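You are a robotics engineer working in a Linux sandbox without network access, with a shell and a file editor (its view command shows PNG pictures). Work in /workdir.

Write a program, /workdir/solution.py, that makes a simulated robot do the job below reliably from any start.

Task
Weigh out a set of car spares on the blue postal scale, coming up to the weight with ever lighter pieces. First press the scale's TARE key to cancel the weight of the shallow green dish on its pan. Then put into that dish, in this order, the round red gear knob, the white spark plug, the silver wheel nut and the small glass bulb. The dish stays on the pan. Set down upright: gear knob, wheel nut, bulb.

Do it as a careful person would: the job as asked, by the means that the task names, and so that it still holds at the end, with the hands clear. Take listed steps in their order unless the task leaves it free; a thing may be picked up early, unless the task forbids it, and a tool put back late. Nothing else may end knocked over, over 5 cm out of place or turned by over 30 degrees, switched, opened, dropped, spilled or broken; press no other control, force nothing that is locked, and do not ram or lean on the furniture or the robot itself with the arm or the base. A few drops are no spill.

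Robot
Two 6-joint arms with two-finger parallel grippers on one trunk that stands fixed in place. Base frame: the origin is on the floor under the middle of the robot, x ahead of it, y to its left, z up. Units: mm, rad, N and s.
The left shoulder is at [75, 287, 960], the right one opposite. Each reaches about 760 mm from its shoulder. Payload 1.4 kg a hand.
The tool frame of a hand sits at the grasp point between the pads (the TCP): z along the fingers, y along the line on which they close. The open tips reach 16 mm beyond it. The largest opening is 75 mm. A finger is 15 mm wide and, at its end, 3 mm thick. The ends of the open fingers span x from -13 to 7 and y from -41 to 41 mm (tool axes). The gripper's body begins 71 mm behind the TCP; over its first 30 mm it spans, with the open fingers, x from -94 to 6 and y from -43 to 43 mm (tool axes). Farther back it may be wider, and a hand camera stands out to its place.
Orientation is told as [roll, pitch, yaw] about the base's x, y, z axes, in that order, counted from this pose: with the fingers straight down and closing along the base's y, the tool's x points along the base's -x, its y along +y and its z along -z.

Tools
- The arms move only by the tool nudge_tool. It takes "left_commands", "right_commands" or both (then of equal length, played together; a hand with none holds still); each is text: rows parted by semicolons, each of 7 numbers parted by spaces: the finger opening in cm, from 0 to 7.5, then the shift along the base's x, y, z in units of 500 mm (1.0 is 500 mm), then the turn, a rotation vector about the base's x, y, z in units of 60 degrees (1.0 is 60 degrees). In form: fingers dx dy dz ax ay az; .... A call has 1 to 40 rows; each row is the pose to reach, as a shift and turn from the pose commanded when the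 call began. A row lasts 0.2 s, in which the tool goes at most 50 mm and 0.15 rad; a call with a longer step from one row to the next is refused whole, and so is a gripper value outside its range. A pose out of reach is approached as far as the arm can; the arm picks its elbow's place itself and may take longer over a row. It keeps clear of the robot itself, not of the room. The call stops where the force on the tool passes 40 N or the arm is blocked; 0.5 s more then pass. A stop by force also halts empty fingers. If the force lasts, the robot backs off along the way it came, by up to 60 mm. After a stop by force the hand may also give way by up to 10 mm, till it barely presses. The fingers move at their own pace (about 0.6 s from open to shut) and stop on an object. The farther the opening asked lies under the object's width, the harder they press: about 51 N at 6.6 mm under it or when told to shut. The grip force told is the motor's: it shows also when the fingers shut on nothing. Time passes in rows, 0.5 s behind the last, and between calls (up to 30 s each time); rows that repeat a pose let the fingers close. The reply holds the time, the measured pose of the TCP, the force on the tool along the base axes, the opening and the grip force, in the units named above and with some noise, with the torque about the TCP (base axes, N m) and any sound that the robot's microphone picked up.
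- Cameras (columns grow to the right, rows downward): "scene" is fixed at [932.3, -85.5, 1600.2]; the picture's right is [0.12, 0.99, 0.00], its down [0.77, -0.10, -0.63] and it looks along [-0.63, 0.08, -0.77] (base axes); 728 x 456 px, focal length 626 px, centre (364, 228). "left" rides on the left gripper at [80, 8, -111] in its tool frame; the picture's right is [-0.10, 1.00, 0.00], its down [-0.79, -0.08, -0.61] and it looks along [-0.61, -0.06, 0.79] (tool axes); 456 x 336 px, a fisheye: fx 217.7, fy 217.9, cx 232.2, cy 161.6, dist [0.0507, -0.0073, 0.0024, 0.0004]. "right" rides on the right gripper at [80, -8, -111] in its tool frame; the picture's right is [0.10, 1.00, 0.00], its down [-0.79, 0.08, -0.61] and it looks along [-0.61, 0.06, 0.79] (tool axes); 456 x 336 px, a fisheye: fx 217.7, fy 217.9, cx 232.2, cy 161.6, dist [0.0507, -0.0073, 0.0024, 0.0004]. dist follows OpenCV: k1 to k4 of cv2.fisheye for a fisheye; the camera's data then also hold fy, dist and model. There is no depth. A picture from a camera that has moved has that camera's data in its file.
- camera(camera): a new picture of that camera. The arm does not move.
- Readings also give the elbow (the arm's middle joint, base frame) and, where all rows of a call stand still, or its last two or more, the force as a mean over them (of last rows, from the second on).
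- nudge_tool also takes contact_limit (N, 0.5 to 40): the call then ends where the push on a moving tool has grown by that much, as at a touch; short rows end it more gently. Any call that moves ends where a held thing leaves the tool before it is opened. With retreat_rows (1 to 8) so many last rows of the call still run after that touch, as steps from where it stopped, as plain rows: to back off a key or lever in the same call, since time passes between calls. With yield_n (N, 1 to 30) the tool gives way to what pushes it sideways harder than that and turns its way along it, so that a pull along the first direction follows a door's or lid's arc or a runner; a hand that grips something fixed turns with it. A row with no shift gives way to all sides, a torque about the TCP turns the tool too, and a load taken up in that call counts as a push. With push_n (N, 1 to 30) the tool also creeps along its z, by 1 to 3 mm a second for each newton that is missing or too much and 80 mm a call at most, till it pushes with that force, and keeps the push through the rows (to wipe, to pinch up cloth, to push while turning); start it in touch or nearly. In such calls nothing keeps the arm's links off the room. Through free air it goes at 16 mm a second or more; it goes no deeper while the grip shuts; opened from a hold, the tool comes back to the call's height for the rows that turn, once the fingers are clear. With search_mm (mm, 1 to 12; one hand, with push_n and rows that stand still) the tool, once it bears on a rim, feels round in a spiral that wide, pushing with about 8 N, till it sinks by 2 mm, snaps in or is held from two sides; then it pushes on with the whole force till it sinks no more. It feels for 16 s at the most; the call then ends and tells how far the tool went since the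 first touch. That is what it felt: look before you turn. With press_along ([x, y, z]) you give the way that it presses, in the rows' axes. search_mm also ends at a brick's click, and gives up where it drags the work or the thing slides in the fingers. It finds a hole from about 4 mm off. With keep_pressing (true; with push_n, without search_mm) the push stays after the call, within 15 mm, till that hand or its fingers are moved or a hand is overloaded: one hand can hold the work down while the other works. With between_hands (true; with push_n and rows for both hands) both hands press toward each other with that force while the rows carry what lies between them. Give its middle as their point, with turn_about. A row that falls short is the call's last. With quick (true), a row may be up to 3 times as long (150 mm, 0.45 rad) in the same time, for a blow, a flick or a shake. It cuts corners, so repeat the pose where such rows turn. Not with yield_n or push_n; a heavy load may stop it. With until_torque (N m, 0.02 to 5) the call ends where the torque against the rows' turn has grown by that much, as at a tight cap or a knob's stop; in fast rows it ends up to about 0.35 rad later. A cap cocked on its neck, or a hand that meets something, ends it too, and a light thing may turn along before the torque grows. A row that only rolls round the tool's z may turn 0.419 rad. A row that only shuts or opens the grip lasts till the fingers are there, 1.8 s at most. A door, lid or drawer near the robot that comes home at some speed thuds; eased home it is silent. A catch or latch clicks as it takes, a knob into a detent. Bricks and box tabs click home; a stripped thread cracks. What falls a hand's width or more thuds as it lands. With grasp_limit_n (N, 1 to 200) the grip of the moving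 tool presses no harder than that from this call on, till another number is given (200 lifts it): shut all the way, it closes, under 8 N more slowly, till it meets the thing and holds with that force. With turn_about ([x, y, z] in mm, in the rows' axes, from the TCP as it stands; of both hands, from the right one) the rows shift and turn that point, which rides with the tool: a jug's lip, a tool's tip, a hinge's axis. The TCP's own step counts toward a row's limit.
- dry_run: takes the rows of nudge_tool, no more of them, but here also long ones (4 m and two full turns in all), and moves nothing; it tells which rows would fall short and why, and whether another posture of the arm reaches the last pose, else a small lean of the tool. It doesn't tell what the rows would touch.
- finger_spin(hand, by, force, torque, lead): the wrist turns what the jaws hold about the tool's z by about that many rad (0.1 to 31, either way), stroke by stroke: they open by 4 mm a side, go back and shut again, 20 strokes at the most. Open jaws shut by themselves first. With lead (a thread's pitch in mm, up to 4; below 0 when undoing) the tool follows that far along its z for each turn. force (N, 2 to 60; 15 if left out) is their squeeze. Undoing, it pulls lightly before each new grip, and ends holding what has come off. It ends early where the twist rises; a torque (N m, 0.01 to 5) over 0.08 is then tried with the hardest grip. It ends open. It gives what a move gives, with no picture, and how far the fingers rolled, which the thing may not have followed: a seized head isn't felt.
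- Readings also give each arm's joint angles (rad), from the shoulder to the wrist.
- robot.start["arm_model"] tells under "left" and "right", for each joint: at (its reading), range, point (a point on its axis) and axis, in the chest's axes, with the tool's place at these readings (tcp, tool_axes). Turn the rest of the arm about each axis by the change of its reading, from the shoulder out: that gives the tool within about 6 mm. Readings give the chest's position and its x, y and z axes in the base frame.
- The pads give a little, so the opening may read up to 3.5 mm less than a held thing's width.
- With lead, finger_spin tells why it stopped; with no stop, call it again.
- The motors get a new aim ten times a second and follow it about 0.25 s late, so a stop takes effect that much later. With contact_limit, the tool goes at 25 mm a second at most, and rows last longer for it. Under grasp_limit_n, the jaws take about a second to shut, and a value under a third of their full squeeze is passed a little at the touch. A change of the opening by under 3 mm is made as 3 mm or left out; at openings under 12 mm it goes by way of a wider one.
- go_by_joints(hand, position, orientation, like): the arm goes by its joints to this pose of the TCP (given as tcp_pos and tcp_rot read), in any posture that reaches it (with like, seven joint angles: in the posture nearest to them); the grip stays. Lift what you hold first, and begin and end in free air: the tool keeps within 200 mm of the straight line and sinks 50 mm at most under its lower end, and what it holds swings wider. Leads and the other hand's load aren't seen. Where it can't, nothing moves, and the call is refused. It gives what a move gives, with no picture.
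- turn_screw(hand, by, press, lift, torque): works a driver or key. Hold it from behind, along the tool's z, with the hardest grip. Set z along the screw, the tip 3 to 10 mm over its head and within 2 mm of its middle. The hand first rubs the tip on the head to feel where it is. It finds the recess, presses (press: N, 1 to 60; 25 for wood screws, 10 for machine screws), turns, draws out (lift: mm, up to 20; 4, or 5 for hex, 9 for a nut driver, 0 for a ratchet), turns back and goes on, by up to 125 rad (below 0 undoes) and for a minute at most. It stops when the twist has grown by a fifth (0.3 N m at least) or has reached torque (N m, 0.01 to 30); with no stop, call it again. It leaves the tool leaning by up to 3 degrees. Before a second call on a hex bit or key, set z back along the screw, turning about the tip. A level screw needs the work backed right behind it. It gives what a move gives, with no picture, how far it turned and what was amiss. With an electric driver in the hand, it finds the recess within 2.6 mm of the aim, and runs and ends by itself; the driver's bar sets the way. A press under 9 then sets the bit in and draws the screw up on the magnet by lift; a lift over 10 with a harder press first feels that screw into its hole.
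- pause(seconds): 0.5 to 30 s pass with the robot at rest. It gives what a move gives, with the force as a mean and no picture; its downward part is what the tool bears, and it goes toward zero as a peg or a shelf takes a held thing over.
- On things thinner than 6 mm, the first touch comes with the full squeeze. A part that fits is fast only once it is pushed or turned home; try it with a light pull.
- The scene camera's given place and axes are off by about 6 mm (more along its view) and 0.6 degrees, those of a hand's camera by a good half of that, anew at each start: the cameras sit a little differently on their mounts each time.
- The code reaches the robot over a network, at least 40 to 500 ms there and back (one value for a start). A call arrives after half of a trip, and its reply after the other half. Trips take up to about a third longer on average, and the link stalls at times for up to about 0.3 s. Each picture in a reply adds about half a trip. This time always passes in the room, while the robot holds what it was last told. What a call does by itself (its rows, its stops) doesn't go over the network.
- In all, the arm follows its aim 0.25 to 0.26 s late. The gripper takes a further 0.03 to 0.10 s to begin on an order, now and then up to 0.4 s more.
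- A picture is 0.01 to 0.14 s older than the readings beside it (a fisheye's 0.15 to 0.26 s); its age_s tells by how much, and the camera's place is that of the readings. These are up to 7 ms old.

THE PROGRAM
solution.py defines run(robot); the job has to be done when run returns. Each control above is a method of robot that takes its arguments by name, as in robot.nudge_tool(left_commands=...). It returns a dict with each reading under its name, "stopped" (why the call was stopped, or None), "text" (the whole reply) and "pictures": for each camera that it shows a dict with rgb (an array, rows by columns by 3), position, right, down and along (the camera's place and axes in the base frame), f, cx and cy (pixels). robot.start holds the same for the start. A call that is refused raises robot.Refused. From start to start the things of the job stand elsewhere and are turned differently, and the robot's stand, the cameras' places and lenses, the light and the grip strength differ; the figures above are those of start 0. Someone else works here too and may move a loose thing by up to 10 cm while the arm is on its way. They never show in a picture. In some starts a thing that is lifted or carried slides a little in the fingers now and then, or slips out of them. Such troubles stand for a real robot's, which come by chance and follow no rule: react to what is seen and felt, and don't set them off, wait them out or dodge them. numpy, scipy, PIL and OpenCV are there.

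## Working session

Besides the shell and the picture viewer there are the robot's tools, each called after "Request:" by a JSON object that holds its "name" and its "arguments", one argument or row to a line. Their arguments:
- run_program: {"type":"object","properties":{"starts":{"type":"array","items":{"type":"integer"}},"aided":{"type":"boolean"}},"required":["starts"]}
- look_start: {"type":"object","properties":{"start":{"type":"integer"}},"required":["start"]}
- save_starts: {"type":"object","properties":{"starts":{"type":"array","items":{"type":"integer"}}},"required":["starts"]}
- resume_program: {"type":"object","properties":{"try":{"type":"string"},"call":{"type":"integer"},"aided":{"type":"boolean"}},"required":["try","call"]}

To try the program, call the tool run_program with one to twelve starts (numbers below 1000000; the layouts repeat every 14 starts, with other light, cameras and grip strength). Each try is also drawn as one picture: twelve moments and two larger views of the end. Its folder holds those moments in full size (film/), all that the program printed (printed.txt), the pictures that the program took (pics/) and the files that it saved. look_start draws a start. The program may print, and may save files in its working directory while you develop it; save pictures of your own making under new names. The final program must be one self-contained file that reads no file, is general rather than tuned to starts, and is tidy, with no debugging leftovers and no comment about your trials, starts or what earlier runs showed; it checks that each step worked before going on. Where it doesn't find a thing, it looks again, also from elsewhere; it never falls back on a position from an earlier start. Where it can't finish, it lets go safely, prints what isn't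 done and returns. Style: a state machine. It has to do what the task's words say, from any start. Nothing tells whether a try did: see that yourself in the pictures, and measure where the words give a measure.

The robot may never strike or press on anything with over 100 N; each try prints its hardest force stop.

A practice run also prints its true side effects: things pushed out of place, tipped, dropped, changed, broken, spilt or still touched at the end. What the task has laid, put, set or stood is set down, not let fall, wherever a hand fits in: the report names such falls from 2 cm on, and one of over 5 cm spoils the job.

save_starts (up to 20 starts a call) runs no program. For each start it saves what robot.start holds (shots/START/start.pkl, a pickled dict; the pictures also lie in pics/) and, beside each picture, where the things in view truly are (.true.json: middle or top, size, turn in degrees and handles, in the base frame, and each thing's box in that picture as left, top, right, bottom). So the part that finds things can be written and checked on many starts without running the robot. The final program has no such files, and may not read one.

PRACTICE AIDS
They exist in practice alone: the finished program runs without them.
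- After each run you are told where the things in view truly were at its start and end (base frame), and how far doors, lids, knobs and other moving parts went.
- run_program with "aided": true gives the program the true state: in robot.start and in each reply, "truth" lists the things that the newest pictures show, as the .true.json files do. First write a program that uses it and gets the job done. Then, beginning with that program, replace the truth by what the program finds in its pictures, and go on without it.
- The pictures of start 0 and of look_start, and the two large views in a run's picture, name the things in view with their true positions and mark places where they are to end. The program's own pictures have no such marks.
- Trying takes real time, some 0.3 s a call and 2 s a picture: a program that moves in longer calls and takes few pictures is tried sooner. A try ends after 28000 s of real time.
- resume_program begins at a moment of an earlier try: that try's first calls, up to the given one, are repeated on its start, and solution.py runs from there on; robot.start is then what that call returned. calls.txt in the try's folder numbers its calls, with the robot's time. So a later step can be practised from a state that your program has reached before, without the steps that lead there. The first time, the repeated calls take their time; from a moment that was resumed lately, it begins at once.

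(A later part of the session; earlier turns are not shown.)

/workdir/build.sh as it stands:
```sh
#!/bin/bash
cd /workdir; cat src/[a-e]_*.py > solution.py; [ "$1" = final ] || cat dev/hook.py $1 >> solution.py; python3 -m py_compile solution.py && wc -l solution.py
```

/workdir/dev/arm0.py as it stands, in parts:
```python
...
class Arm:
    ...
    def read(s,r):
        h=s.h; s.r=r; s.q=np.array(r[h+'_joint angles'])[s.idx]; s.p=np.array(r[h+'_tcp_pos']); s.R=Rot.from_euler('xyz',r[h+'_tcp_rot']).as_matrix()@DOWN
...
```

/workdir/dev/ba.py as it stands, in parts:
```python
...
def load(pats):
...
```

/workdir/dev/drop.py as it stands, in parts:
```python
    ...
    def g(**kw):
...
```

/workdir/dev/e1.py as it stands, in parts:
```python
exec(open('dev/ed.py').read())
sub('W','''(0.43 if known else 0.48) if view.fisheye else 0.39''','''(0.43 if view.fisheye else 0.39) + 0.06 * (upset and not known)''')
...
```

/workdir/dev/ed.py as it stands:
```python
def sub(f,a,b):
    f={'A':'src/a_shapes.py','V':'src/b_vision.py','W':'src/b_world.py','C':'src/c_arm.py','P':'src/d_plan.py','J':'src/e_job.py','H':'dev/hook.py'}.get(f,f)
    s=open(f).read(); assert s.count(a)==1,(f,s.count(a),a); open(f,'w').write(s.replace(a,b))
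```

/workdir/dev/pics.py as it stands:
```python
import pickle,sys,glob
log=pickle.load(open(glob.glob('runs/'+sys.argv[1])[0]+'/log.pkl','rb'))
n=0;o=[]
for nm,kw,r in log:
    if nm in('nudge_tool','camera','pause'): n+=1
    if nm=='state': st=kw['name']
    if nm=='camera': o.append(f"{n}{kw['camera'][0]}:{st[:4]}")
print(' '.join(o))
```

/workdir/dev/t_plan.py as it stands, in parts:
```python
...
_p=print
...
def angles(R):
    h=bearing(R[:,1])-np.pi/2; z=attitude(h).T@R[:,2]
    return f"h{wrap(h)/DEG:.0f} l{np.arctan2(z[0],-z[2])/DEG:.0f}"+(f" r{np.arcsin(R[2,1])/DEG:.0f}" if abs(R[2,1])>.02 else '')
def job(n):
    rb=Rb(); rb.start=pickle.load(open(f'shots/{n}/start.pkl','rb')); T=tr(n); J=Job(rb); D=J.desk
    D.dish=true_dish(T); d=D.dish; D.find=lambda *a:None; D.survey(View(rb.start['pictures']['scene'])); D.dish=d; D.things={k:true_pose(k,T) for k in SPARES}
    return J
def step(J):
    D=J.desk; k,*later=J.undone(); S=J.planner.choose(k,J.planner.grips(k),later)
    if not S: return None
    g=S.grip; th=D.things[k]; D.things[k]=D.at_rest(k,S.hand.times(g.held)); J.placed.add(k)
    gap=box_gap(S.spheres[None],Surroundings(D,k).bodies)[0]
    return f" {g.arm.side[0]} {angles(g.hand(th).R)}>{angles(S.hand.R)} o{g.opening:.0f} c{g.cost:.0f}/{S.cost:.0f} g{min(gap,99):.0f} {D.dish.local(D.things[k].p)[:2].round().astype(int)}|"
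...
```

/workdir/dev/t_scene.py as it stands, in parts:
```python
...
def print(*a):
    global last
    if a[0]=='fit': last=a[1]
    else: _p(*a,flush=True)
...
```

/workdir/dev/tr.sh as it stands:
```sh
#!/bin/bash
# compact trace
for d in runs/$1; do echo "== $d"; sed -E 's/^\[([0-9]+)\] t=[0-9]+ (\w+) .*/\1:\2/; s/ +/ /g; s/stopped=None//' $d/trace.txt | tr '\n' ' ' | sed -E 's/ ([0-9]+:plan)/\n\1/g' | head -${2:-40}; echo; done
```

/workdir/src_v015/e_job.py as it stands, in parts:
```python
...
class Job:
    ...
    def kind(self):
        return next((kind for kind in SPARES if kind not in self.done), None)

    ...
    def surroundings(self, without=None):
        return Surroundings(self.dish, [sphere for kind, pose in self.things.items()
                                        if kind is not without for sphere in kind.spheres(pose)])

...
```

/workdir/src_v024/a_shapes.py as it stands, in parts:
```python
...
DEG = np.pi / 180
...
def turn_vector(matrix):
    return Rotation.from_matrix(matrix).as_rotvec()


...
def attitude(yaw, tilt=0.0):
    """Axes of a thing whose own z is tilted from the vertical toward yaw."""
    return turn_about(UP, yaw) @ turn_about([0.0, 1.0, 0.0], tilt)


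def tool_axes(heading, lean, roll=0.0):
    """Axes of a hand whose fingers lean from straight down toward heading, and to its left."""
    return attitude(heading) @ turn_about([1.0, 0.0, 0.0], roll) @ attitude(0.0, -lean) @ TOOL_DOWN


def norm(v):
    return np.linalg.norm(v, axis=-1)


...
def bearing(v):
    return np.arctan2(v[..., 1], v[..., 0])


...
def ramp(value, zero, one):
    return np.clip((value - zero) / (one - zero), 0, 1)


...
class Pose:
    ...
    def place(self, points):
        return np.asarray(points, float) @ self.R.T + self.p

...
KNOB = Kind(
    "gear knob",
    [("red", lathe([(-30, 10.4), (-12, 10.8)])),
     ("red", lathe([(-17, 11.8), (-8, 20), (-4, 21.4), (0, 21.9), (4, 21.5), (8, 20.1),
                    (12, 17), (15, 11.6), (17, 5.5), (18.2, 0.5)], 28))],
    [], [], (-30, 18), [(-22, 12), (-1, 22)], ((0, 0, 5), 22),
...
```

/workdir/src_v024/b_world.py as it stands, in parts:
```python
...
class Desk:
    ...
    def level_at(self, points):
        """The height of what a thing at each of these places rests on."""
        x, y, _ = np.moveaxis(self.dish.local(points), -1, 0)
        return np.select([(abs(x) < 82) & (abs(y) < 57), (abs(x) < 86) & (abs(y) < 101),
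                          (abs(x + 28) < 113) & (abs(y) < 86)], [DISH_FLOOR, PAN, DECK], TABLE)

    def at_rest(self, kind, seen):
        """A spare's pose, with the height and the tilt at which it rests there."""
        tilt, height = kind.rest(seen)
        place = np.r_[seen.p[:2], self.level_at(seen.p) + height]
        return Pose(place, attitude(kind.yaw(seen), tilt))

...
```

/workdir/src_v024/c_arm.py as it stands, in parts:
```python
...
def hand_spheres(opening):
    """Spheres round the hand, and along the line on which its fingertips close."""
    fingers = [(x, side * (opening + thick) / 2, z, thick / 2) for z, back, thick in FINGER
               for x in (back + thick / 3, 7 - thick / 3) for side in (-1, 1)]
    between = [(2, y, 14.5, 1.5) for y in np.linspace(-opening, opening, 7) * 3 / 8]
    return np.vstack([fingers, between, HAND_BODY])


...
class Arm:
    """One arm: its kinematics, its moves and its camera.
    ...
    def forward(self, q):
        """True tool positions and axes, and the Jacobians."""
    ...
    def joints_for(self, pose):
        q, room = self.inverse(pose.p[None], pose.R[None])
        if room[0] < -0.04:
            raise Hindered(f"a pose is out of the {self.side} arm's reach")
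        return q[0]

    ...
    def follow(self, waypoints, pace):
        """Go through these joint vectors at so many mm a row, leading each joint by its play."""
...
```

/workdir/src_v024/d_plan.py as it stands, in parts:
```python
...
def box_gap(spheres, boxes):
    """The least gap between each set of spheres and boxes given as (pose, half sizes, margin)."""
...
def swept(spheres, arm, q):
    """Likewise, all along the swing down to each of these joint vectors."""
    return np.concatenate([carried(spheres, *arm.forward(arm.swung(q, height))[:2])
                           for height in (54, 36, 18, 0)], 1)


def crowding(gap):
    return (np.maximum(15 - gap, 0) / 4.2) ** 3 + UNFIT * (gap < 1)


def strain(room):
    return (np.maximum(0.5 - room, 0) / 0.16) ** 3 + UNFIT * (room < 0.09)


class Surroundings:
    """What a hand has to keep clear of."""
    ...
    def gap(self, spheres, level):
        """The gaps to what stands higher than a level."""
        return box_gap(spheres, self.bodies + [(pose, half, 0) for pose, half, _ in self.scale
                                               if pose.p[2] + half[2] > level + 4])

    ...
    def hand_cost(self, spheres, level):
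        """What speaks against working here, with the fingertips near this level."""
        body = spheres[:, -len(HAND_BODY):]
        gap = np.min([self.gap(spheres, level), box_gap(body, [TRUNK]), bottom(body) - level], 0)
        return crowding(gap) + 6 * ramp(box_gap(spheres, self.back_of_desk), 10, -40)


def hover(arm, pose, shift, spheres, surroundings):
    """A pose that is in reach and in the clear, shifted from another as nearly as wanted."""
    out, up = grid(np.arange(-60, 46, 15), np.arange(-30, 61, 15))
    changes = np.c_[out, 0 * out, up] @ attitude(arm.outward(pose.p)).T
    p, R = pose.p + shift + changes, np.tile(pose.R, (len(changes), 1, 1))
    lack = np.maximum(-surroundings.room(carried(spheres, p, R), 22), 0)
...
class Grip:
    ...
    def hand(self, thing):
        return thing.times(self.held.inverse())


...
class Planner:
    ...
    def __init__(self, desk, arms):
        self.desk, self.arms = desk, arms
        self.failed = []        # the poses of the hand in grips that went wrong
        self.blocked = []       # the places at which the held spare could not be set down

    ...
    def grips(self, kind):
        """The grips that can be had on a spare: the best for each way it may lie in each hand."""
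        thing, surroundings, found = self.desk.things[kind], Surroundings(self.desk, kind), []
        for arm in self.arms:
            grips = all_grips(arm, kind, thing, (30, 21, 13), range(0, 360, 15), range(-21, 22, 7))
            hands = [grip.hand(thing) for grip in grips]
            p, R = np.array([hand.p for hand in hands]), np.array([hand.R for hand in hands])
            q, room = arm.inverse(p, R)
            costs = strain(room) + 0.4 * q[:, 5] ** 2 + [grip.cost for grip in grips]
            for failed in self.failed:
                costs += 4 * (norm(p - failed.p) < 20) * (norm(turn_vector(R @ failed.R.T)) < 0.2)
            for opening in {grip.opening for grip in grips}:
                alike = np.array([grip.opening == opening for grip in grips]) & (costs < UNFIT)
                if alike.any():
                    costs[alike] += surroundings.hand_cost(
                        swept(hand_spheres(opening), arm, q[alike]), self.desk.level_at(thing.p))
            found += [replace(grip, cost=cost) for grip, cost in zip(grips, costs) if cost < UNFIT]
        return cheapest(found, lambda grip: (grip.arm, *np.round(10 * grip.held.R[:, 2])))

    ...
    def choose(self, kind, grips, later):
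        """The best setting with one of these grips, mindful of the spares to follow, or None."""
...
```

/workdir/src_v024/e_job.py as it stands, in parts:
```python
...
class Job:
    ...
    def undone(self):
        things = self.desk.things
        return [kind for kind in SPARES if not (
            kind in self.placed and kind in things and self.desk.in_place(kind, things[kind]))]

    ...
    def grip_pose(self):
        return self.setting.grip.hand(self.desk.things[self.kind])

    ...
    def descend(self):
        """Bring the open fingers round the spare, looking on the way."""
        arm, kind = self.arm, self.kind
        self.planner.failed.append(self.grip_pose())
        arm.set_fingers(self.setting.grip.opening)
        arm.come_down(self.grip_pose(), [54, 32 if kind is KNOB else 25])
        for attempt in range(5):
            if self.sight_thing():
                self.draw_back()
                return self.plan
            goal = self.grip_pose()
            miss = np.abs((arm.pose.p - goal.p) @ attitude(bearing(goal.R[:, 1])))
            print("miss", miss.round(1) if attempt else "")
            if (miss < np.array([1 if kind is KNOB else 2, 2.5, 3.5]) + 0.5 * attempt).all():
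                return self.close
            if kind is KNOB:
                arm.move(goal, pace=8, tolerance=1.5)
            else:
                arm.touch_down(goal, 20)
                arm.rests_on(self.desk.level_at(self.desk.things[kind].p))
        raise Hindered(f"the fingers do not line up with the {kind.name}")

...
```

```bash
cd /workdir && cat > dev/fixes.py <<'E'
exec(open('dev/lib.py').read())
run=glob.glob('runs/'+sys.argv[1])[0]; lo,hi=map(int,sys.argv[2:4]); n=0
for name,kw,r in pickle.load(open(run+'/log.pkl','rb')):
    if name in('nudge_tool','camera','pause'): n+=1
    if name=='nudge_tool': last=r
    if name=='fix' and lo<=n<=hi: print(n,kw['side'][0],'dish' if kw['dish'] else kw['kind'][-4:],'off',kw['offset'],'tw',kw['twist']/DEG,'at',kw['pose'][0],'y%.0f'%(bearing(kw['pose'][1][:,2])/DEG),'q',np.array(last[kw['side']+'_joint angles']).round(2).tolist())
E
python3 dev/fixes.py '024*start40' 36 108; python3 - <<'E'
import pickle
s=pickle.load(open('/workdir/shots/0/start.pkl','rb')); print(s['arm_model']['left']['range'])
E
grep -h 'would meet' runs/024*start38/*.txt | cut -c1-300 | head -3; grep -l 'would meet' runs/*/trace.txt
```

```text
43 l plug off [15.7 -1.3  2.4] tw [ 1.7 -1.7 -1.6] at [616.1 119.9 789. ] y-117 q [0.46, 1.14, 0.0, 0.52, 1.32, 1.74, -1.6]
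46 l plug off [8.2 0.4 2.1] tw [-1.1 -1.  -1.9] at [616.5 119.8 789. ] y-117 q [0.44, 1.18, 0.0, 0.66, 1.09, 1.73, -1.63]
51 l plug off [13.8 -6.4  3.7] tw [-0.3 -0.4 -1.4] at [616.4 119.9 789. ] y-116 q [0.21, 1.17, 0.0, 0.45, 1.27, 1.48, 1.31]
54 l plug off [11.1  8.9  2.5] tw [ 3.2  3.7 -2.4] at [616.4 120.1 789. ] y-117 q [0.22, 1.11, 0.0, 0.77, 0.96, 1.5, 1.32]
59 l plug off [13.1 -6.1  3.9] tw [ 2.3  2.5 -1.7] at [616.4 120.1 789. ] y-117 q [0.44, 1.07, 0.0, 0.64, 1.25, 1.64, -1.64]
62 l plug off [ 7.8 -0.3  2.2] tw [-0.4  1.5 -0.4] at [616.4 120.  789. ] y-117 q [0.4, 1.17, 0.0, 0.7, 1.06, 1.65, -1.66]
67 l plug off [16.3 -2.2 -0.2] tw [ 0.3  1.4 -0.3] at [616.4 120.  789. ] y-118 q [0.22, 1.18, 0.0, 0.42, 1.3, 1.52, 1.32]
70 l plug off [12.1  9.7  1.3] tw [ 3.6  4.8 -0.8] at [616.4 120.1 789. ] y-118 q [0.23, 1.1, 0.0, 0.78, 0.97, 1.53, 1.32]
75 l plug off [12.3  9.6 -1.7] tw [ 3.6  4.7 -0.8] at [615.7 140.9 789. ] y-117 q [0.44, 1.04, 0.0, 0.67, 1.23, 1.61, -1.65]
77 l plug off [12.   8.8  8.4] tw [ 3.   3.5 -1.1] at [614.9 137.7 789. ] y-117 q [0.34, 1.02, 0.0, 0.68, 1.26, 1.47, -1.72]
80 l plug off [11.3 14.1  1.6] tw [-0.4  0.4  0.3] at [618.  131.8 789. ] y-119 q [0.35, 1.16, 0.0, 0.72, 1.05, 1.49, -1.72]
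85 l plug off [16.2 13.6  0.9] tw [-0.   0.3  0.4] at [617.7 131.8 789. ] y-119 q [0.22, 1.01, 0.0, 0.75, 1.14, 1.5, 1.3]
88 l plug off [ 9.1 16.3  6.9] tw [1.4 0.8 0.8] at [617.2 132.3 789. ] y-120 q [0.23, 1.13, 0.0, 0.72, 0.98, 1.51, 1.3]
93 l plug off [13.   6.9  1. ] tw [-1.2 -2.7  3.9] at [617.9 129.6 789. ] y-122 q [0.24, 1.34, 0.0, 0.42, 1.15, 1.52, 1.31]
101 l plug off [13.7 14.2  1.9] tw [-0.8 -2.2  0.9] at [617.7 130.4 789. ] y-120 q [0.2, 1.24, 0.0, 0.64, 1.03, 1.43, 1.29]
107 l plug off [13.7 13.6  0.9] tw [-0.7 -2.1  1.2] at [617.7 130.4 789. ] y-120 q [0.22, 1.24, 0.0, 0.62, 1.05, 1.46, 1.3]
[[-2.58309, 3.01942], [-1.53589, 2.05949], [0.0, 0.0], [0.03491, 3.05433], [-1.53589, 1.53589], [0.03491, 3.10669], [-2.05949, 2.05949]]
   ['right hand out of reach, approached as far as the arm can: row 3 (row 3: the arm would meet the othe']
runs/017_start5/trace.txt
runs/024_start38/trace.txt
```

```bash
cd /workdir && python3 - <<'E'
exec(open('dev/ed.py').read())
sub('P','''        return crowding(gap) + 6 * ramp(box_gap(spheres, self.back_of_desk), 10, -40)
''','''        return crowding(gap) + 6 * ramp(box_gap(spheres, self.back_of_desk), 10, -40)

    def hidden(self, place, width, eyes, level):
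        """About how much of a thing of this width is hidden from each of these eyes (0 to 1)."""
        shares = np.linspace(0.08, 0.5, 8)[:, None]
        line = np.pad(place + shares * (eyes[:, None] - place), [(0, 0), (0, 0), (0, 1)])
        return ramp(self.gap(line, level), width / 2, 0)
''')
sub('P','''        self.failed = []        # the poses of the hand in grips that went wrong''','''        self.failed = []        # (arm, pose of its hand) for each grip that went wrong''')
sub('P','''        thing, surroundings, found = self.desk.things[kind], Surroundings(self.desk, kind), []
        for arm''','''        thing, surroundings = self.desk.things[kind], Surroundings(self.desk, kind)
        level, found = self.desk.level_at(thing.p), []
        for arm''')
sub('P','''            costs = strain(room) + 0.4 * q[:, 5] ** 2 + [grip.cost for grip in grips]
            for failed in self.failed:
                costs += 4 * (norm(p - failed.p) < 20) * (norm(turn_vector(R @ failed.R.T)) < 0.2)
''','''            costs = (strain(room) + 0.4 * q[:, 5] ** 2 + [grip.cost for grip in grips]
                     + 20 * surroundings.hidden(thing.p, kind.width, p + R @ arm.mount.p, level))
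            for tried, pose in self.failed:
                alike = norm(turn_vector(R @ pose.R.T)) < 0.3
                costs += (tried is arm) * (norm(p - pose.p) < 30) * (2 + 4 * alike)
''')
sub('P','''                    costs[alike] += surroundings.hand_cost(
                        swept(hand_spheres(opening), arm, q[alike]), self.desk.level_at(thing.p))
''','''                    spheres = swept(hand_spheres(opening), arm, q[alike])
                    costs[alike] += surroundings.hand_cost(spheres, level)
''')
sub('J','self.planner.failed.append(self.grip_pose())','self.planner.failed.append((arm, self.grip_pose()))')
E
cat dev/drop.py; cat > dev/t14.py <<'E'
__name__='x'; exec(open('dev/t_plan.py').read())
J=job(9); D=J.desk
D.things[KNOB]=D.at_rest(KNOB,Pose(D.dish.place([-63,-130,-21]),attitude(62*DEG,68*DEG)))
print(step(J)); print(step(J))
J=job(12); D=J.desk; step(J)
for i in range(6):
    k,*later=J.undone(); G=J.planner.grips(k); S=J.planner.choose(k,G,later); h=S.grip.hand(D.things[k])
    print(f"{S.grip.arm.side} {angles(h.R)} {S.grip.cost:.0f}/{S.cost:.0f} {S.level} best right {min([g.cost for g in G if g.arm.side=='right'],default=-1):.0f}")
    J.planner.failed.append((S.grip.arm,h))
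E
python3 dev/t14.py
```

```text
# ---- emulated slips, to exercise the recovery
_get=_Spy.__getattr__
def _get2(s,n):
    f=_get(s,n)
    if n!='nudge_tool': return f
    def g(**kw):
        d=s.__dict__
        if 'rng' not in d:
            d['rng']=np.random.default_rng(int(s.start['pictures']['scene']['rgb'].sum())); d['left']={k.name:int(d['rng'].integers(3,12 if k is KNOB else 17)) for k in SPARES}
        st=[l[1] for l in s.log if l[0]=='state'][-1]
        if st['name']!='carry' or st['kind'] not in d['left']: return f(**kw)
        key=next(k for k in kw if 'commands' in k); rows=[r.split() for r in kw[key].split(';')]; k=d['left'][st['kind']]
        if k>len(rows): d['left'][st['kind']]-=len(rows); return f(**kw)
        del d['left'][st['kind']]; rows=rows[:k]+[list(rows[min(k,len(rows)-1)])]
        for r in rows[-2:]: r[0]='%.2f'%((s.job.arm.width+9)/10)
        f(**{key:';'.join(' '.join(r) for r in rows)})
        r=dict(f(**{key:'0 0 0 0 0 0 0;0 0 0 0 0 0 0'})); r['stopped']='test drop at z %.0f'%r[key[:-9]+'_tcp_pos'][2]; return r
    return g
_Spy.__getattr__=_get2
 r h92 l23>h-30 l23 o75 c1/17 g31 [-103 -365]|
 r h-75 l-22>h15 l46 r14 o75 c6/10 g99 [55 30]|
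left h63 l0 r-14 22/25 820 best right -1
left h-117 l0 r14 23/26 820 best right -1
left h63 l0 r-14 30/33 820 best right -1
left h-117 l0 r14 31/34 820 best right -1
left h63 l0 r-14 38/41 820 best right -1
left h-117 l0 r14 39/42 820 best right -1
```

```bash
cd /workdir && cat > dev/x_reach.py <<'E'
def run(robot):
    a=Arm(robot,'left'); R=tool_axes(0.3,0.3)
    q=a.joints_for(Pose(np.array([560,380,960.]),R)); a.follow([q],40)
    for e in (0.6,0.4,0.33,0.28,0.22,0.16,0.12,0.08):
        g=q.copy(); d=g[2]-e; g[2]=e; g[1]+=d/2; g[3]+=d/2
        try: a.follow([g],20)
        except Hindered as h: print(str(h))
        print(f"{e} {a.q.round(3)} {(a.forward(a.q[None])[0][0]-a.read.p).round(1)} {(a.forward(g[None])[0][0]-a.read.p).round(1)}")
E
./build.sh dev/x_reach.py
```

```text
1920 solution.py
```

Request:
{"name": "run_program", "arguments": {
  "starts": [0],
  "aided": true
}}

```text
start 0: the program crashed; ended at 0 s after 0 calls; force stops 0; side effects: none; picture: runs/025_start0/film.png
truly, at the start (base frame, mm): postal scale tare key middle [410.0, -78.0, 809.0], slid to -0.0 (shut 0.0, open 3.0); gear knob middle [457.0, -282.0, 804.0], turned -74.0 degrees; coin dish top [523.0, -21.0, 819.0], turned 1.0 degrees; spark plug middle [524.0, -333.0, 789.0], turned -171.0 degrees; wheel nut middle [382.0, 277.0, 793.0], turned -122.0 degrees; tail lamp bulb middle [504.0, 308.0, 790.0], turned 75.0 degrees; postal scale middle [495.0, -22.0, 798.0], turned -89.0 degrees; coin dish middle [523.0, -21.0, 822.0], turned 1.0 degrees; rubber stamp middle [670.0, -128.0, 819.0], turned -89.0 degrees
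truly, at the end (base frame, mm): postal scale tare key middle [410.0, -78.0, 809.0], slid to -0.0 (shut 0.0, open 3.0); gear knob middle [457.0, -282.0, 804.0], turned -74.0 degrees; coin dish top [523.0, -21.0, 819.0], turned 1.0 degrees; spark plug middle [524.0, -333.0, 789.0], turned -171.0 degrees; wheel nut middle [382.0, 277.0, 793.0], turned -122.0 degrees; tail lamp bulb middle [504.0, 308.0, 790.0], turned 75.0 degrees; postal scale middle [495.0, -22.0, 798.0], turned -89.0 degrees; coin dish middle [523.0, -21.0, 822.0], turned 1.0 degrees; rubber stamp middle [670.0, -128.0, 819.0], turned -89.0 degrees
truly, parts that move: postal scale tare key slides from 0 (shut) to 3 (open) mm: -0 at the start, -0 to -0 on the way, -0 at the end
Traceback (most recent call last):
  File "solution.py", line 1915, in run
    q=a.joints_for(Pose(np.array([560,380,960.]),R)); a.follow([q],40)
  File "solution.py", line 963, in joints_for
    raise Hindered(f"a pose is out of the {self.side} arm's reach")
<run_path>.Hindered: a pose is out of the left arm's reach
```

```bash
cd /workdir && sed -i 's/tool_axes(0.3,0.3)/tool_axes(0.2,0.55)/; s/\[560,380,960.\]/[550,380,950.]/' dev/x_reach.py && python3 - <<'E'
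__name__='x'; exec(open('dev/t_plan.py').read())
a=job(0).arms[0]; _p(a.joints_for(Pose(np.array([550,380,950.]),tool_axes(0.2,0.55))).round(2).tolist())
E
./build.sh dev/x_reach.py
```

```text
[-0.16, 0.54, 1.3, 0.75, 1.59, 0.04]
1920 solution.py
```

Request:
{"name": "run_program", "arguments": {
  "starts": [0],
  "aided": true
}}

```text
start 0: the program ran to its end; ended at 14 s after 9 calls; force stops 0; side effects: none; picture: runs/026_start0/film.png
truly, at the start (base frame, mm): postal scale tare key middle [410.0, -78.0, 809.0], slid to -0.0 (shut 0.0, open 3.0); gear knob middle [457.0, -282.0, 804.0], turned -74.0 degrees; coin dish top [523.0, -21.0, 819.0], turned 1.0 degrees; spark plug middle [524.0, -333.0, 789.0], turned -171.0 degrees; wheel nut middle [382.0, 277.0, 793.0], turned -122.0 degrees; tail lamp bulb middle [504.0, 308.0, 790.0], turned 75.0 degrees; postal scale middle [495.0, -22.0, 798.0], turned -89.0 degrees; coin dish middle [523.0, -21.0, 822.0], turned 1.0 degrees; rubber stamp middle [670.0, -128.0, 819.0], turned -89.0 degrees
truly, at the end (base frame, mm): postal scale tare key middle [410.0, -78.0, 809.0], slid to -0.0 (shut 0.0, open 3.0); gear knob middle [457.0, -282.0, 804.0], turned -74.0 degrees; coin dish top [523.0, -21.0, 819.0], turned 1.0 degrees; spark plug middle [524.0, -333.0, 789.0], turned -171.0 degrees; wheel nut middle [382.0, 277.0, 793.0], turned -122.0 degrees; tail lamp bulb middle [504.0, 308.0, 790.0], turned 75.0 degrees; envelope middle [685.0, 323.0, 782.0], turned -93.0 degrees; envelope middle [669.0, 582.0, 782.0], turned -86.0 degrees; envelope middle [820.0, 326.0, 782.0], turned -86.0 degrees; ink pad middle [822.0, 546.0, 788.0], turned -89.0 degrees; postal scale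 middle [495.0, -22.0, 798.0], turned -89.0 degrees; coin dish middle [523.0, -21.0, 822.0], turned 1.0 degrees; envelope middle [691.0, 63.0, 782.0], turned -87.0 degrees; rubber stamp middle [670.0, -128.0, 819.0], turned -89.0 degrees; date stamper stamp key middle [979.0, 609.0, 907.0], slid to -0.0 (shut 0.0, open 3.0)
truly, parts that move: postal scale tare key slides from 0 (shut) to 3 (open) mm: -0 at the start, -0 to -0 on the way, -0 at the end; date stamper stamp key slides from 0 (shut) to 3 (open) mm: -0 at the start, -0 to -0 on the way, -0 at the end
0.6 [-0.161  0.902  0.578  1.11   1.588  0.035] [-0.   0.1  0.3] [-0.8 -0.9 -1. ]
0.4 [-0.157  0.965  0.457  1.162  1.595  0.04 ] [0.3 0.1 0.7] [-0.4  0.4  0.7]
0.33 [-0.161  1.021  0.344  1.23   1.587  0.031] [-0.2 -0.1 -0.8] [ 0.8 -0.8 -0.4]
0.28 [-0.157  1.077  0.248  1.288  1.595  0.038] [ 0.2 -0.5 -0.4] [2.7 0.3 5.3]
0.22 [-0.161  1.051  0.311  1.241  1.588  0.031] [ 0.2 -0.3 -0.1] [ 0.  -1.4  6.8]
0.16 [-0.157  1.033  0.368  1.213  1.592  0.037] [ 0.2 -0.5 -0.5] [ 0.3  0.4 11.6]
0.12 [-0.161  1.045  0.271  1.258  1.595  0.038] [-0.  -0.2  0.2] [-1.1 -2.3 -8.1]
0.08 [-0.155  1.044  0.283  1.257  1.593  0.035] [-0.1 -0.7  0.2] [-1.2  0.9 -5.6]
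```

```bash
cd /workdir && ./build.sh dev/drop.py
```

```text
1931 solution.py
```

Request:
{"name": "run_program", "arguments": {
  "starts": [1,2,3,5,6,7,10,13],
  "aided": true
}}

```text
start 1: the program ran to its end; ended at 351 s after 94 calls; force stops 0; side effects: spark plug was let fall 4 cm into its place; picture: runs/027_start1/film.png
truly, at the start (base frame, mm): postal scale tare key middle [428.0, -89.0, 809.0], slid to -0.0 (shut 0.0, open 3.0); gear knob middle [514.0, -207.0, 804.0], turned -4.0 degrees; coin dish top [539.0, -27.0, 819.0], turned 3.0 degrees; spark plug middle [435.0, -241.0, 789.0], turned 22.0 degrees; wheel nut middle [410.0, 206.0, 793.0], turned 153.0 degrees; tail lamp bulb middle [489.0, 155.0, 790.0], turned 111.0 degrees; postal scale middle [511.0, -29.0, 798.0], turned -87.0 degrees; coin dish middle [539.0, -27.0, 822.0], turned 3.0 degrees; rubber stamp middle [690.0, -128.0, 819.0], turned -87.0 degrees; envelope middle [704.0, 63.0, 782.0], turned -85.0 degrees
truly, at the end (base frame, mm): postal scale tare key middle [428.0, -89.0, 808.0], slid to -0.0 (shut 0.0, open 3.0); gear knob middle [598.0, -29.0, 844.0], turned -92.0 degrees; coin dish top [539.0, -27.0, 819.0], turned 3.0 degrees; spark plug middle [497.0, -105.0, 825.0], turned 87.0 degrees; wheel nut middle [410.0, 206.0, 793.0], turned 153.0 degrees; tail lamp bulb middle [489.0, 155.0, 790.0], turned 111.0 degrees; postal scale middle [511.0, -29.0, 798.0], turned -87.0 degrees; coin dish middle [539.0, -27.0, 822.0], turned 3.0 degrees
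truly, parts that move: postal scale tare key slides from 0 (shut) to 3 (open) mm: -0 at the start, -0 to 3 on the way, -0 at the end; postage meter print key slides from 0 (shut) to 3 (open) mm: -0 at the start, -0 to -0 on the way, -0 at the end
carry: test drop at z 876
carry: test drop at z 893
Giving up: too many tries to get at the spark plug
Not done: spark plug, wheel nut, bulb

start 2: the program ran to its end; ended at 996 s after 331 calls; force stops 0; side effects: none; picture: runs/027_start2/film.png
truly, at the start (base frame, mm): postal scale tare key middle [475.0, -63.0, 809.0], slid to -0.0 (shut 0.0, open 3.0); gear knob middle [552.0, -313.0, 804.0], turned 3.0 degrees; coin dish top [587.0, -5.0, 819.0], turned 1.0 degrees; spark plug middle [606.0, -154.0, 789.0], turned -39.0 degrees; wheel nut middle [511.0, 272.0, 793.0], turned -51.0 degrees; tail lamp bulb middle [567.0, 138.0, 790.0], turned 25.0 degrees; postal scale middle [560.0, -6.0, 798.0], turned -89.0 degrees; coin dish middle [587.0, -5.0, 822.0], turned 1.0 degrees
truly, at the end (base frame, mm): postal scale tare key middle [475.0, -63.0, 809.0], slid to -0.0 (shut 0.0, open 3.0); gear knob middle [630.0, 29.0, 844.0], turned 32.0 degrees; coin dish top [588.0, -5.0, 819.0], turned 1.0 degrees; spark plug middle [596.0, -36.0, 829.0], turned -91.0 degrees; wheel nut middle [536.0, -11.0, 833.0], turned 19.0 degrees; tail lamp bulb middle [577.0, 12.0, 830.0], turned 45.0 degrees; postal scale middle [560.0, -6.0, 798.0], turned -89.0 degrees
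truly, parts that move: postal scale tare key slides from 0 (shut) to 3 (open) mm: -0 at the start, -0 to 3 on the way, -0 at the end; postage meter print key slides from 0 (shut) to 3 (open) mm: -0 at the start, -0 to -0 on the way, -0 at the end
carry: test drop at z 837
carry: test drop at z 824
carry: test drop at z 876
carry: test drop at z 903
Done.

start 3: the program ran to its end; ended at 678 s after 240 calls; force stops 0; side effects: bulb1 tipped; picture: runs/027_start3/film.png
truly, at the start (base frame, mm): postal scale tare key middle [453.0, -86.0, 809.0], slid to -0.0 (shut 0.0, open 3.0); gear knob middle [485.0, -282.0, 804.0], turned -46.0 degrees; coin dish top [562.0, -22.0, 819.0], turned 5.0 degrees; spark plug middle [627.0, -232.0, 789.0], turned 67.0 degrees; wheel nut middle [429.0, 262.0, 793.0], turned -2.0 degrees; tail lamp bulb middle [515.0, 219.0, 790.0], turned -17.0 degrees; postal scale middle [534.0, -24.0, 798.0], turned -85.0 degrees; coin dish middle [562.0, -22.0, 822.0], turned 5.0 degrees
truly, at the end (base frame, mm): postal scale tare key middle [453.0, -86.0, 809.0], slid to -0.0 (shut 0.0, open 3.0); gear knob middle [619.0, 0.0, 844.0], turned -32.0 degrees; coin dish top [562.0, -22.0, 819.0], turned 5.0 degrees; spark plug middle [551.0, -49.0, 829.0], turned 105.0 degrees; wheel nut middle [575.0, -4.0, 833.0], turned -29.0 degrees; tail lamp bulb middle [547.0, -17.0, 829.0], turned -161.0 degrees; postal scale middle [534.0, -24.0, 798.0], turned -85.0 degrees; coin dish middle [562.0, -22.0, 822.0], turned 5.0 degrees
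truly, parts that move: postal scale tare key slides from 0 (shut) to 3 (open) mm: -0 at the start, -0 to 3 on the way, -0 at the end; postage meter print key slides from 0 (shut) to 3 (open) mm: -0 at the start, -0 to -0 on the way, -0 at the end; postage meter rate key slides from 0 (shut) to 3 (open) mm: -0 at the start, -0 to -0 on the way, -0 at the end
carry: test drop at z 828
set_down: the gear knob came down on something
carry: test drop at z 843
carry: test drop at z 823
descend: the wheel nut is not where it was
carry: test drop at z 816
set_down: the left hand came down on something
set_down: the left hand came down on something
Done.

start 5: the program ran to its end; ended at 887 s after 296 calls; force stops 0; side effects: bulb1 tipped; picture: runs/027_start5/film.png
truly, at the start (base frame, mm): postal scale tare key middle [492.0, -54.0, 809.0], slid to -0.0 (shut 0.0, open 3.0); gear knob middle [640.0, -182.0, 804.0], turned -45.0 degrees; coin dish top [601.0, 12.0, 819.0], turned 5.0 degrees; spark plug middle [534.0, -292.0, 789.0], turned -154.0 degrees; wheel nut middle [521.0, 242.0, 793.0], turned -18.0 degrees; tail lamp bulb middle [548.0, 168.0, 790.0], turned -127.0 degrees; postal scale middle [573.0, 9.0, 798.0], turned -85.0 degrees; coin dish middle [601.0, 12.0, 822.0], turned 5.0 degrees
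truly, at the end (base frame, mm): postal scale tare key middle [492.0, -54.0, 809.0], slid to -0.0 (shut 0.0, open 3.0); gear knob middle [639.0, -11.0, 844.0], turned -15.0 degrees; coin dish top [601.0, 12.0, 819.0], turned 5.0 degrees; spark plug middle [606.0, 40.0, 829.0], turned -75.0 degrees; wheel nut middle [549.0, 30.0, 833.0], turned 75.0 degrees; tail lamp bulb middle [573.0, -20.0, 830.0], turned -104.0 degrees; postal scale middle [573.0, 9.0, 798.0], turned -85.0 degrees
truly, parts that move: postal scale tare key slides from 0 (shut) to 3 (open) mm: -0 at the start, -0 to 3 on the way, -0 at the end; postage meter print key slides from 0 (shut) to 3 (open) mm: -0 at the start, -0 to -0 on the way, -0 at the end
carry: test drop at z 848
carry: test drop at z 855
carry: test drop at z 876
descend: the wheel nut is not where it was
descend: the wheel nut is not where it was
descend: the wheel nut is not where it was
inspect: the wheel nut is not where it was
carry: test drop at z 866
Done.

start 6: the program ran to its end; ended at 574 s after 194 calls; force stops 0; side effects: none; picture: runs/027_start6/film.png
truly, at the start (base frame, mm): postal scale tare key middle [402.0, -47.0, 809.0], slid to -0.0 (shut 0.0, open 3.0); gear knob middle [453.0, -233.0, 804.0], turned -2.0 degrees; coin dish top [511.0, 18.0, 819.0], turned 5.0 degrees; spark plug middle [555.0, -200.0, 789.0], turned 170.0 degrees; wheel nut middle [430.0, 162.0, 793.0], turned 72.0 degrees; tail lamp bulb middle [394.0, 325.0, 790.0], turned -15.0 degrees; postal scale middle [484.0, 15.0, 798.0], turned -85.0 degrees; coin dish middle [511.0, 18.0, 822.0], turned 5.0 degrees; rubber stamp middle [665.0, -80.0, 819.0], turned -85.0 degrees; envelope middle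 [674.0, 111.0, 782.0], turned -83.0 degrees
truly, at the end (base frame, mm): postal scale tare key middle [402.0, -47.0, 809.0], slid to -0.0 (shut 0.0, open 3.0); gear knob middle [461.0, 17.0, 844.0], turned 12.0 degrees; coin dish top [511.0, 18.0, 819.0], turned 5.0 degrees; spark plug middle [537.0, -6.0, 829.0], turned -74.0 degrees; wheel nut middle [504.0, 41.0, 833.0], turned -150.0 degrees; tail lamp bulb middle [551.0, 42.0, 830.0], turned -120.0 degrees; postal scale middle [484.0, 15.0, 798.0], turned -85.0 degrees; coin dish middle [511.0, 18.0, 822.0], turned 5.0 degrees
truly, parts that move: postal scale tare key slides from 0 (shut) to 3 (open) mm: -0 at the start, -0 to 3 on the way, -0 at the end; postage meter print key slides from 0 (shut) to 3 (open) mm: -0 at the start, -0 to -0 on the way, -0 at the end; postage meter rate key slides from 0 (shut) to 3 (open) mm: -0 at the start, -0 to -0 on the way, -0 at the end
carry: test drop at z 828
carry: test drop at z 882
carry: test drop at z 826
carry: test drop at z 841
Done.

start 7: the program ran to its end; ended at 721 s after 181 calls; force stops 0; side effects: wheel nut was dropped, not set down; wheel nut was let fall 7 cm into its place; picture: runs/027_start7/film.png
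truly, at the start (base frame, mm): postal scale tare key middle [441.0, -77.0, 809.0], slid to -0.0 (shut 0.0, open 3.0); gear knob middle [412.0, -175.0, 804.0], turned -161.0 degrees; coin dish top [560.0, -33.0, 819.0], turned -6.0 degrees; spark plug middle [474.0, -318.0, 789.0], turned 101.0 degrees; wheel nut middle [540.0, 139.0, 793.0], turned -98.0 degrees; tail lamp bulb middle [511.0, 195.0, 790.0], turned 174.0 degrees; postal scale middle [533.0, -31.0, 798.0], turned -96.0 degrees; coin dish middle [560.0, -33.0, 822.0], turned -6.0 degrees; rubber stamp middle [693.0, -157.0, 819.0], turned -96.0 degrees
truly, at the end (base frame, mm): postal scale tare key middle [441.0, -77.0, 808.0], slid to -0.0 (shut 0.0, open 3.0); gear knob middle [612.0, -67.0, 844.0], turned 29.0 degrees; coin dish top [560.0, -33.0, 819.0], turned -6.0 degrees; spark plug middle [535.0, -57.0, 829.0], turned 90.0 degrees; wheel nut middle [592.0, 69.0, 793.0], turned -145.0 degrees; tail lamp bulb middle [511.0, 195.0, 790.0], turned 174.0 degrees; postal scale middle [533.0, -31.0, 798.0], turned -96.0 degrees; coin dish middle [560.0, -33.0, 822.0], turned -6.0 degrees
truly, parts that move: postal scale tare key slides from 0 (shut) to 3 (open) mm: -0 at the start, -0 to 3 on the way, -0 at the end; postage meter print key slides from 0 (shut) to 3 (open) mm: -0 at the start, -0 to -0 on the way, -0 at the end; postage meter rate key slides from 0 (shut) to 3 (open) mm: -0 at the start, -0 to -0 on the way, -0 at the end
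carry: test drop at z 882
carry: test drop at z 910
carry: test drop at z 864
approach: the wheel nut is not where it was
Giving up: too many tries to get at the wheel nut
Not done: wheel nut, bulb

start 10: the program ran to its end; ended at 1169 s after 301 calls; force stops 0; side effects: bulb1 tipped; bulb1 was dropped, not set down; tail lamp bulb was let fall 7 cm into its place; picture: runs/027_start10/film.png
truly, at the start (base frame, mm): postal scale tare key middle [420.0, -87.0, 809.0], slid to -0.0 (shut 0.0, open 3.0); gear knob middle [530.0, -215.0, 804.0], turned -160.0 degrees; coin dish top [537.0, -40.0, 819.0], turned -4.0 degrees; spark plug middle [437.0, -321.0, 789.0], turned 50.0 degrees; wheel nut middle [408.0, 201.0, 793.0], turned -65.0 degrees; tail lamp bulb middle [532.0, 122.0, 790.0], turned 120.0 degrees; postal scale middle [510.0, -38.0, 798.0], turned -94.0 degrees; coin dish middle [537.0, -40.0, 822.0], turned -4.0 degrees; rubber stamp middle [674.0, -160.0, 819.0], turned -94.0 degrees
truly, at the end (base frame, mm): postal scale tare key middle [418.0, -86.0, 808.0], slid to -0.0 (shut 0.0, open 3.0); gear knob middle [588.0, -65.0, 844.0], turned -161.0 degrees; coin dish top [536.0, -41.0, 819.0], turned -4.0 degrees; spark plug middle [510.0, -63.0, 829.0], turned 89.0 degrees; wheel nut middle [545.0, -17.0, 833.0], turned 128.0 degrees; tail lamp bulb middle [592.0, 89.0, 789.0], turned -160.0 degrees; postal scale middle [508.0, -38.0, 798.0], turned -94.0 degrees; coin dish middle [536.0, -41.0, 822.0], turned -4.0 degrees
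truly, parts that move: postal scale tare key slides from 0 (shut) to 3 (open) mm: -0 at the start, -0 to 3 on the way, -0 at the end; postage meter print key slides from 0 (shut) to 3 (open) mm: -0 at the start, -0 to -0 on the way, -0 at the end; postage meter rate key slides from 0 (shut) to 3 (open) mm: -0 at the start, -0 to -0 on the way, -0 at the end
carry: test drop at z 884
carry: test drop at z 838
carry: stopped in row 4 (right hand): the held thing left the tool; the commanded pose is now the measured one
carry: test drop at z 885
carry: test drop at z 871
Giving up: too many tries to find the bulb
Not done: bulb

start 13: the program ran to its end; ended at 842 s after 284 calls; force stops 0; side effects: none; picture: runs/027_start13/film.png
truly, at the start (base frame, mm): postal scale tare key middle [437.0, -99.0, 809.0], slid to -0.0 (shut 0.0, open 3.0); gear knob middle [396.0, -328.0, 804.0], turned 21.0 degrees; coin dish top [554.0, -49.0, 819.0], turned -2.0 degrees; spark plug middle [613.0, -364.0, 789.0], turned 17.0 degrees; wheel nut middle [548.0, 99.0, 793.0], turned -42.0 degrees; tail lamp bulb middle [625.0, 228.0, 790.0], turned -42.0 degrees; postal scale middle [526.0, -47.0, 798.0], turned -92.0 degrees; coin dish middle [554.0, -49.0, 822.0], turned -2.0 degrees; rubber stamp middle [694.0, -165.0, 819.0], turned -92.0 degrees
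truly, at the end (base frame, mm): postal scale tare key middle [437.0, -99.0, 809.0], slid to -0.0 (shut 0.0, open 3.0); gear knob middle [608.0, -78.0, 844.0], turned 71.0 degrees; coin dish top [554.0, -49.0, 819.0], turned -2.0 degrees; spark plug middle [507.0, -43.0, 827.0], turned 118.0 degrees; wheel nut middle [552.0, -73.0, 833.0], turned -59.0 degrees; tail lamp bulb middle [563.0, -31.0, 830.0], turned -90.0 degrees; postal scale middle [526.0, -47.0, 798.0], turned -92.0 degrees; coin dish middle [554.0, -49.0, 822.0], turned -2.0 degrees
truly, parts that move: postal scale tare key slides from 0 (shut) to 3 (open) mm: -0 at the start, -0 to 3 on the way, -0 at the end; postage meter print key slides from 0 (shut) to 3 (open) mm: -0 at the start, -0 to -0 on the way, -0 at the end
carry: test drop at z 852
carry: test drop at z 831
carry: test drop at z 857
descend: a finger came down on something
carry: test drop at z 811
Done.
```

```bash
cd /workdir; for f in runs/*/trace.txt; do grep -B3 'held thing left' $f | grep '^\[' | tail -2 | awk -v f=$f '{print $3,$NF}'; done | sort | uniq -c; dev/tr.sh '027*start10' 75 | tail -4 | cut -c1-900; python3 dev/pics.py '027*start10' | tail -c 400; python3 dev/pics.py '027*start7' | tail -c 300;  python3 dev/pics.py '027*start1' | tail -c 300
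```

```text
      4 carry knob
      1 carry nut
      7 carry plug
      1 close knob
      2 close plug
      1 recover knob
289:plan 289:seek fit None 291:survey fit 0.88 fit 0.72 fit None fit 0.63
293:plan 293:seek fit None 295:survey fit 0.88 fit 0.72 fit None fit 0.63
297:plan 297:seek fit None 299:survey fit 0.88 fit 0.72 fit None fit 0.63
301:plan 301:seek Giving up: too many tries to find the bulb 301:finish Not done: bulb 
181r:seek 183s:surv 185r:appr 188r:desc 193r:desc 198r:desc 209r:insp 211s:surv 213r:appr 216r:desc 221r:desc 226r:desc 230r:set_ 232r:set_ 241r:insp 243s:surv 245l:appr 248l:desc 253l:desc 261s:surv 263l:seek 265s:surv 267l:seek 269s:surv 271r:seek 273s:surv 275l:seek 277s:surv 279r:seek 281s:surv 283l:seek 285s:surv 287l:seek 289s:surv 291r:seek 293s:surv 295l:seek 297s:surv 299r:seek 301s:surv
pr 87r:desc 92r:desc 98s:surv 100r:appr 103r:desc 110r:desc 115r:set_ 117r:set_ 124r:insp 126s:surv 128l:appr 130l:appr 133l:desc 138l:desc 144l:desc 152s:surv 154l:appr 157s:surv 159l:seek 161s:surv 163l:seek 165s:surv 167r:seek 169s:surv 171l:seek 173s:surv 175r:seek 177s:surv 179r:seek 181s:surv
1s:surv 4r:tare 6r:tare 9r:tare 15r:tare 17r:appr 19r:appr 22r:desc 25r:desc 33s:surv 35r:appr 38r:desc 43r:desc 46r:desc 50r:set_ 52r:set_ 63r:insp 65s:surv 67r:appr 70r:desc 76r:desc 82s:surv 84r:seek 86s:surv 88r:seek 90s:surv 92r:seek 94s:surv
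```

```bash
cd /workdir && H=260 python3 dev/show.py '027*start10' '[261,263,267]' 3 1 && cp pics/m.png pics/m1.png && H=260 python3 dev/show.py '027*start7' '[152,159,163]' 3 1 && cp pics/m.png pics/m2.png && H=260 python3 dev/show.py '027*start1' '[82,84,88]' 3 1 && python3 -c "
from PIL import Image
import numpy as np
a=[np.array(Image.open(f'pics/{n}.png')) for n in ('m1','m2','m')]; w=min(x.shape[1] for x in a); Image.fromarray(np.vstack([x[:,:w] for x in a])).save('pics/m.png')"; dev/tr.sh '027*start10' 75 | tail -12 | head -4| cut -c1-600; dev/tr.sh '027*start7' 75 | tail -9 | cut -c1-300
```

```text
243:plan  l h22 l23 o50 [528. 105. 790.]>h-30 l23 c1/2 at [-45. 18. 11.] 243:approach fit 0.7 245:descend fit 0.68 miss  fit 0.68 miss [2.4 2.8 0.8] 253:close width 17.6 254:aim  l >h-30 l22 c1/2 at [-45. 18. 10.] 254:carry carry: test drop at z 871 257:recover 259:survey fit 0.88 fit 0.72 fit None fit 0.62
261:plan 261:seek fit None 263:survey fit 0.88 fit 0.72 fit None fit 0.62
265:plan 265:seek fit None 267:survey fit 0.88 fit 0.71 fit None fit 0.63
269:plan 269:seek fit None 271:survey fit 0.88 fit 0.71 fit None fit 0.63
128:plan  l h-38 l30 o50 [541. 139. 789.]>h0 l38 c5/9 at [15. 24. 10.] 128:approach fit 0.57 130:descend fit 0.67 miss  fit 0.68 miss [0.1 3.1 1. ] fit 0.66 miss [0.1 2.5 0.9] 144:close width 19.4 145:aim  l >h-45 l38 c5/8 at [15. 24. 10.] 145:carry carry: test drop at z 864 148:recover 150:survey f
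152:plan  l h-51 l38 o50 [447. 287. 790.]>h90 l-38 c7/27 at [-90. 300. -28.] 152:approach fit None approach: the wheel nut is not where it was 154:recover 155:survey fit 0.9 fit 0.67 fit 0.79 fit None
157:plan 157:seek fit None 159:survey fit 0.9 fit 0.67 fit 0.79 fit None
161:plan 161:seek fit None 163:survey fit 0.91 fit 0.68 fit 0.78 fit None
165:plan 165:seek fit None 167:survey fit 0.91 fit 0.67 fit 0.78 fit 0.46
169:plan 169:seek fit None 171:survey fit 0.91 fit 0.67 fit 0.79 fit 0.47
173:plan 173:seek fit None 175:survey fit 0.9 fit 0.67 fit 0.79 fit 0.47
177:plan 177:seek fit None 179:survey fit 0.91 fit 0.68 fit 0.78 fit 0.47
181:plan Giving up: too many tries to get at the wheel nut 181:finish Not done: wheel nut, bulb 
```

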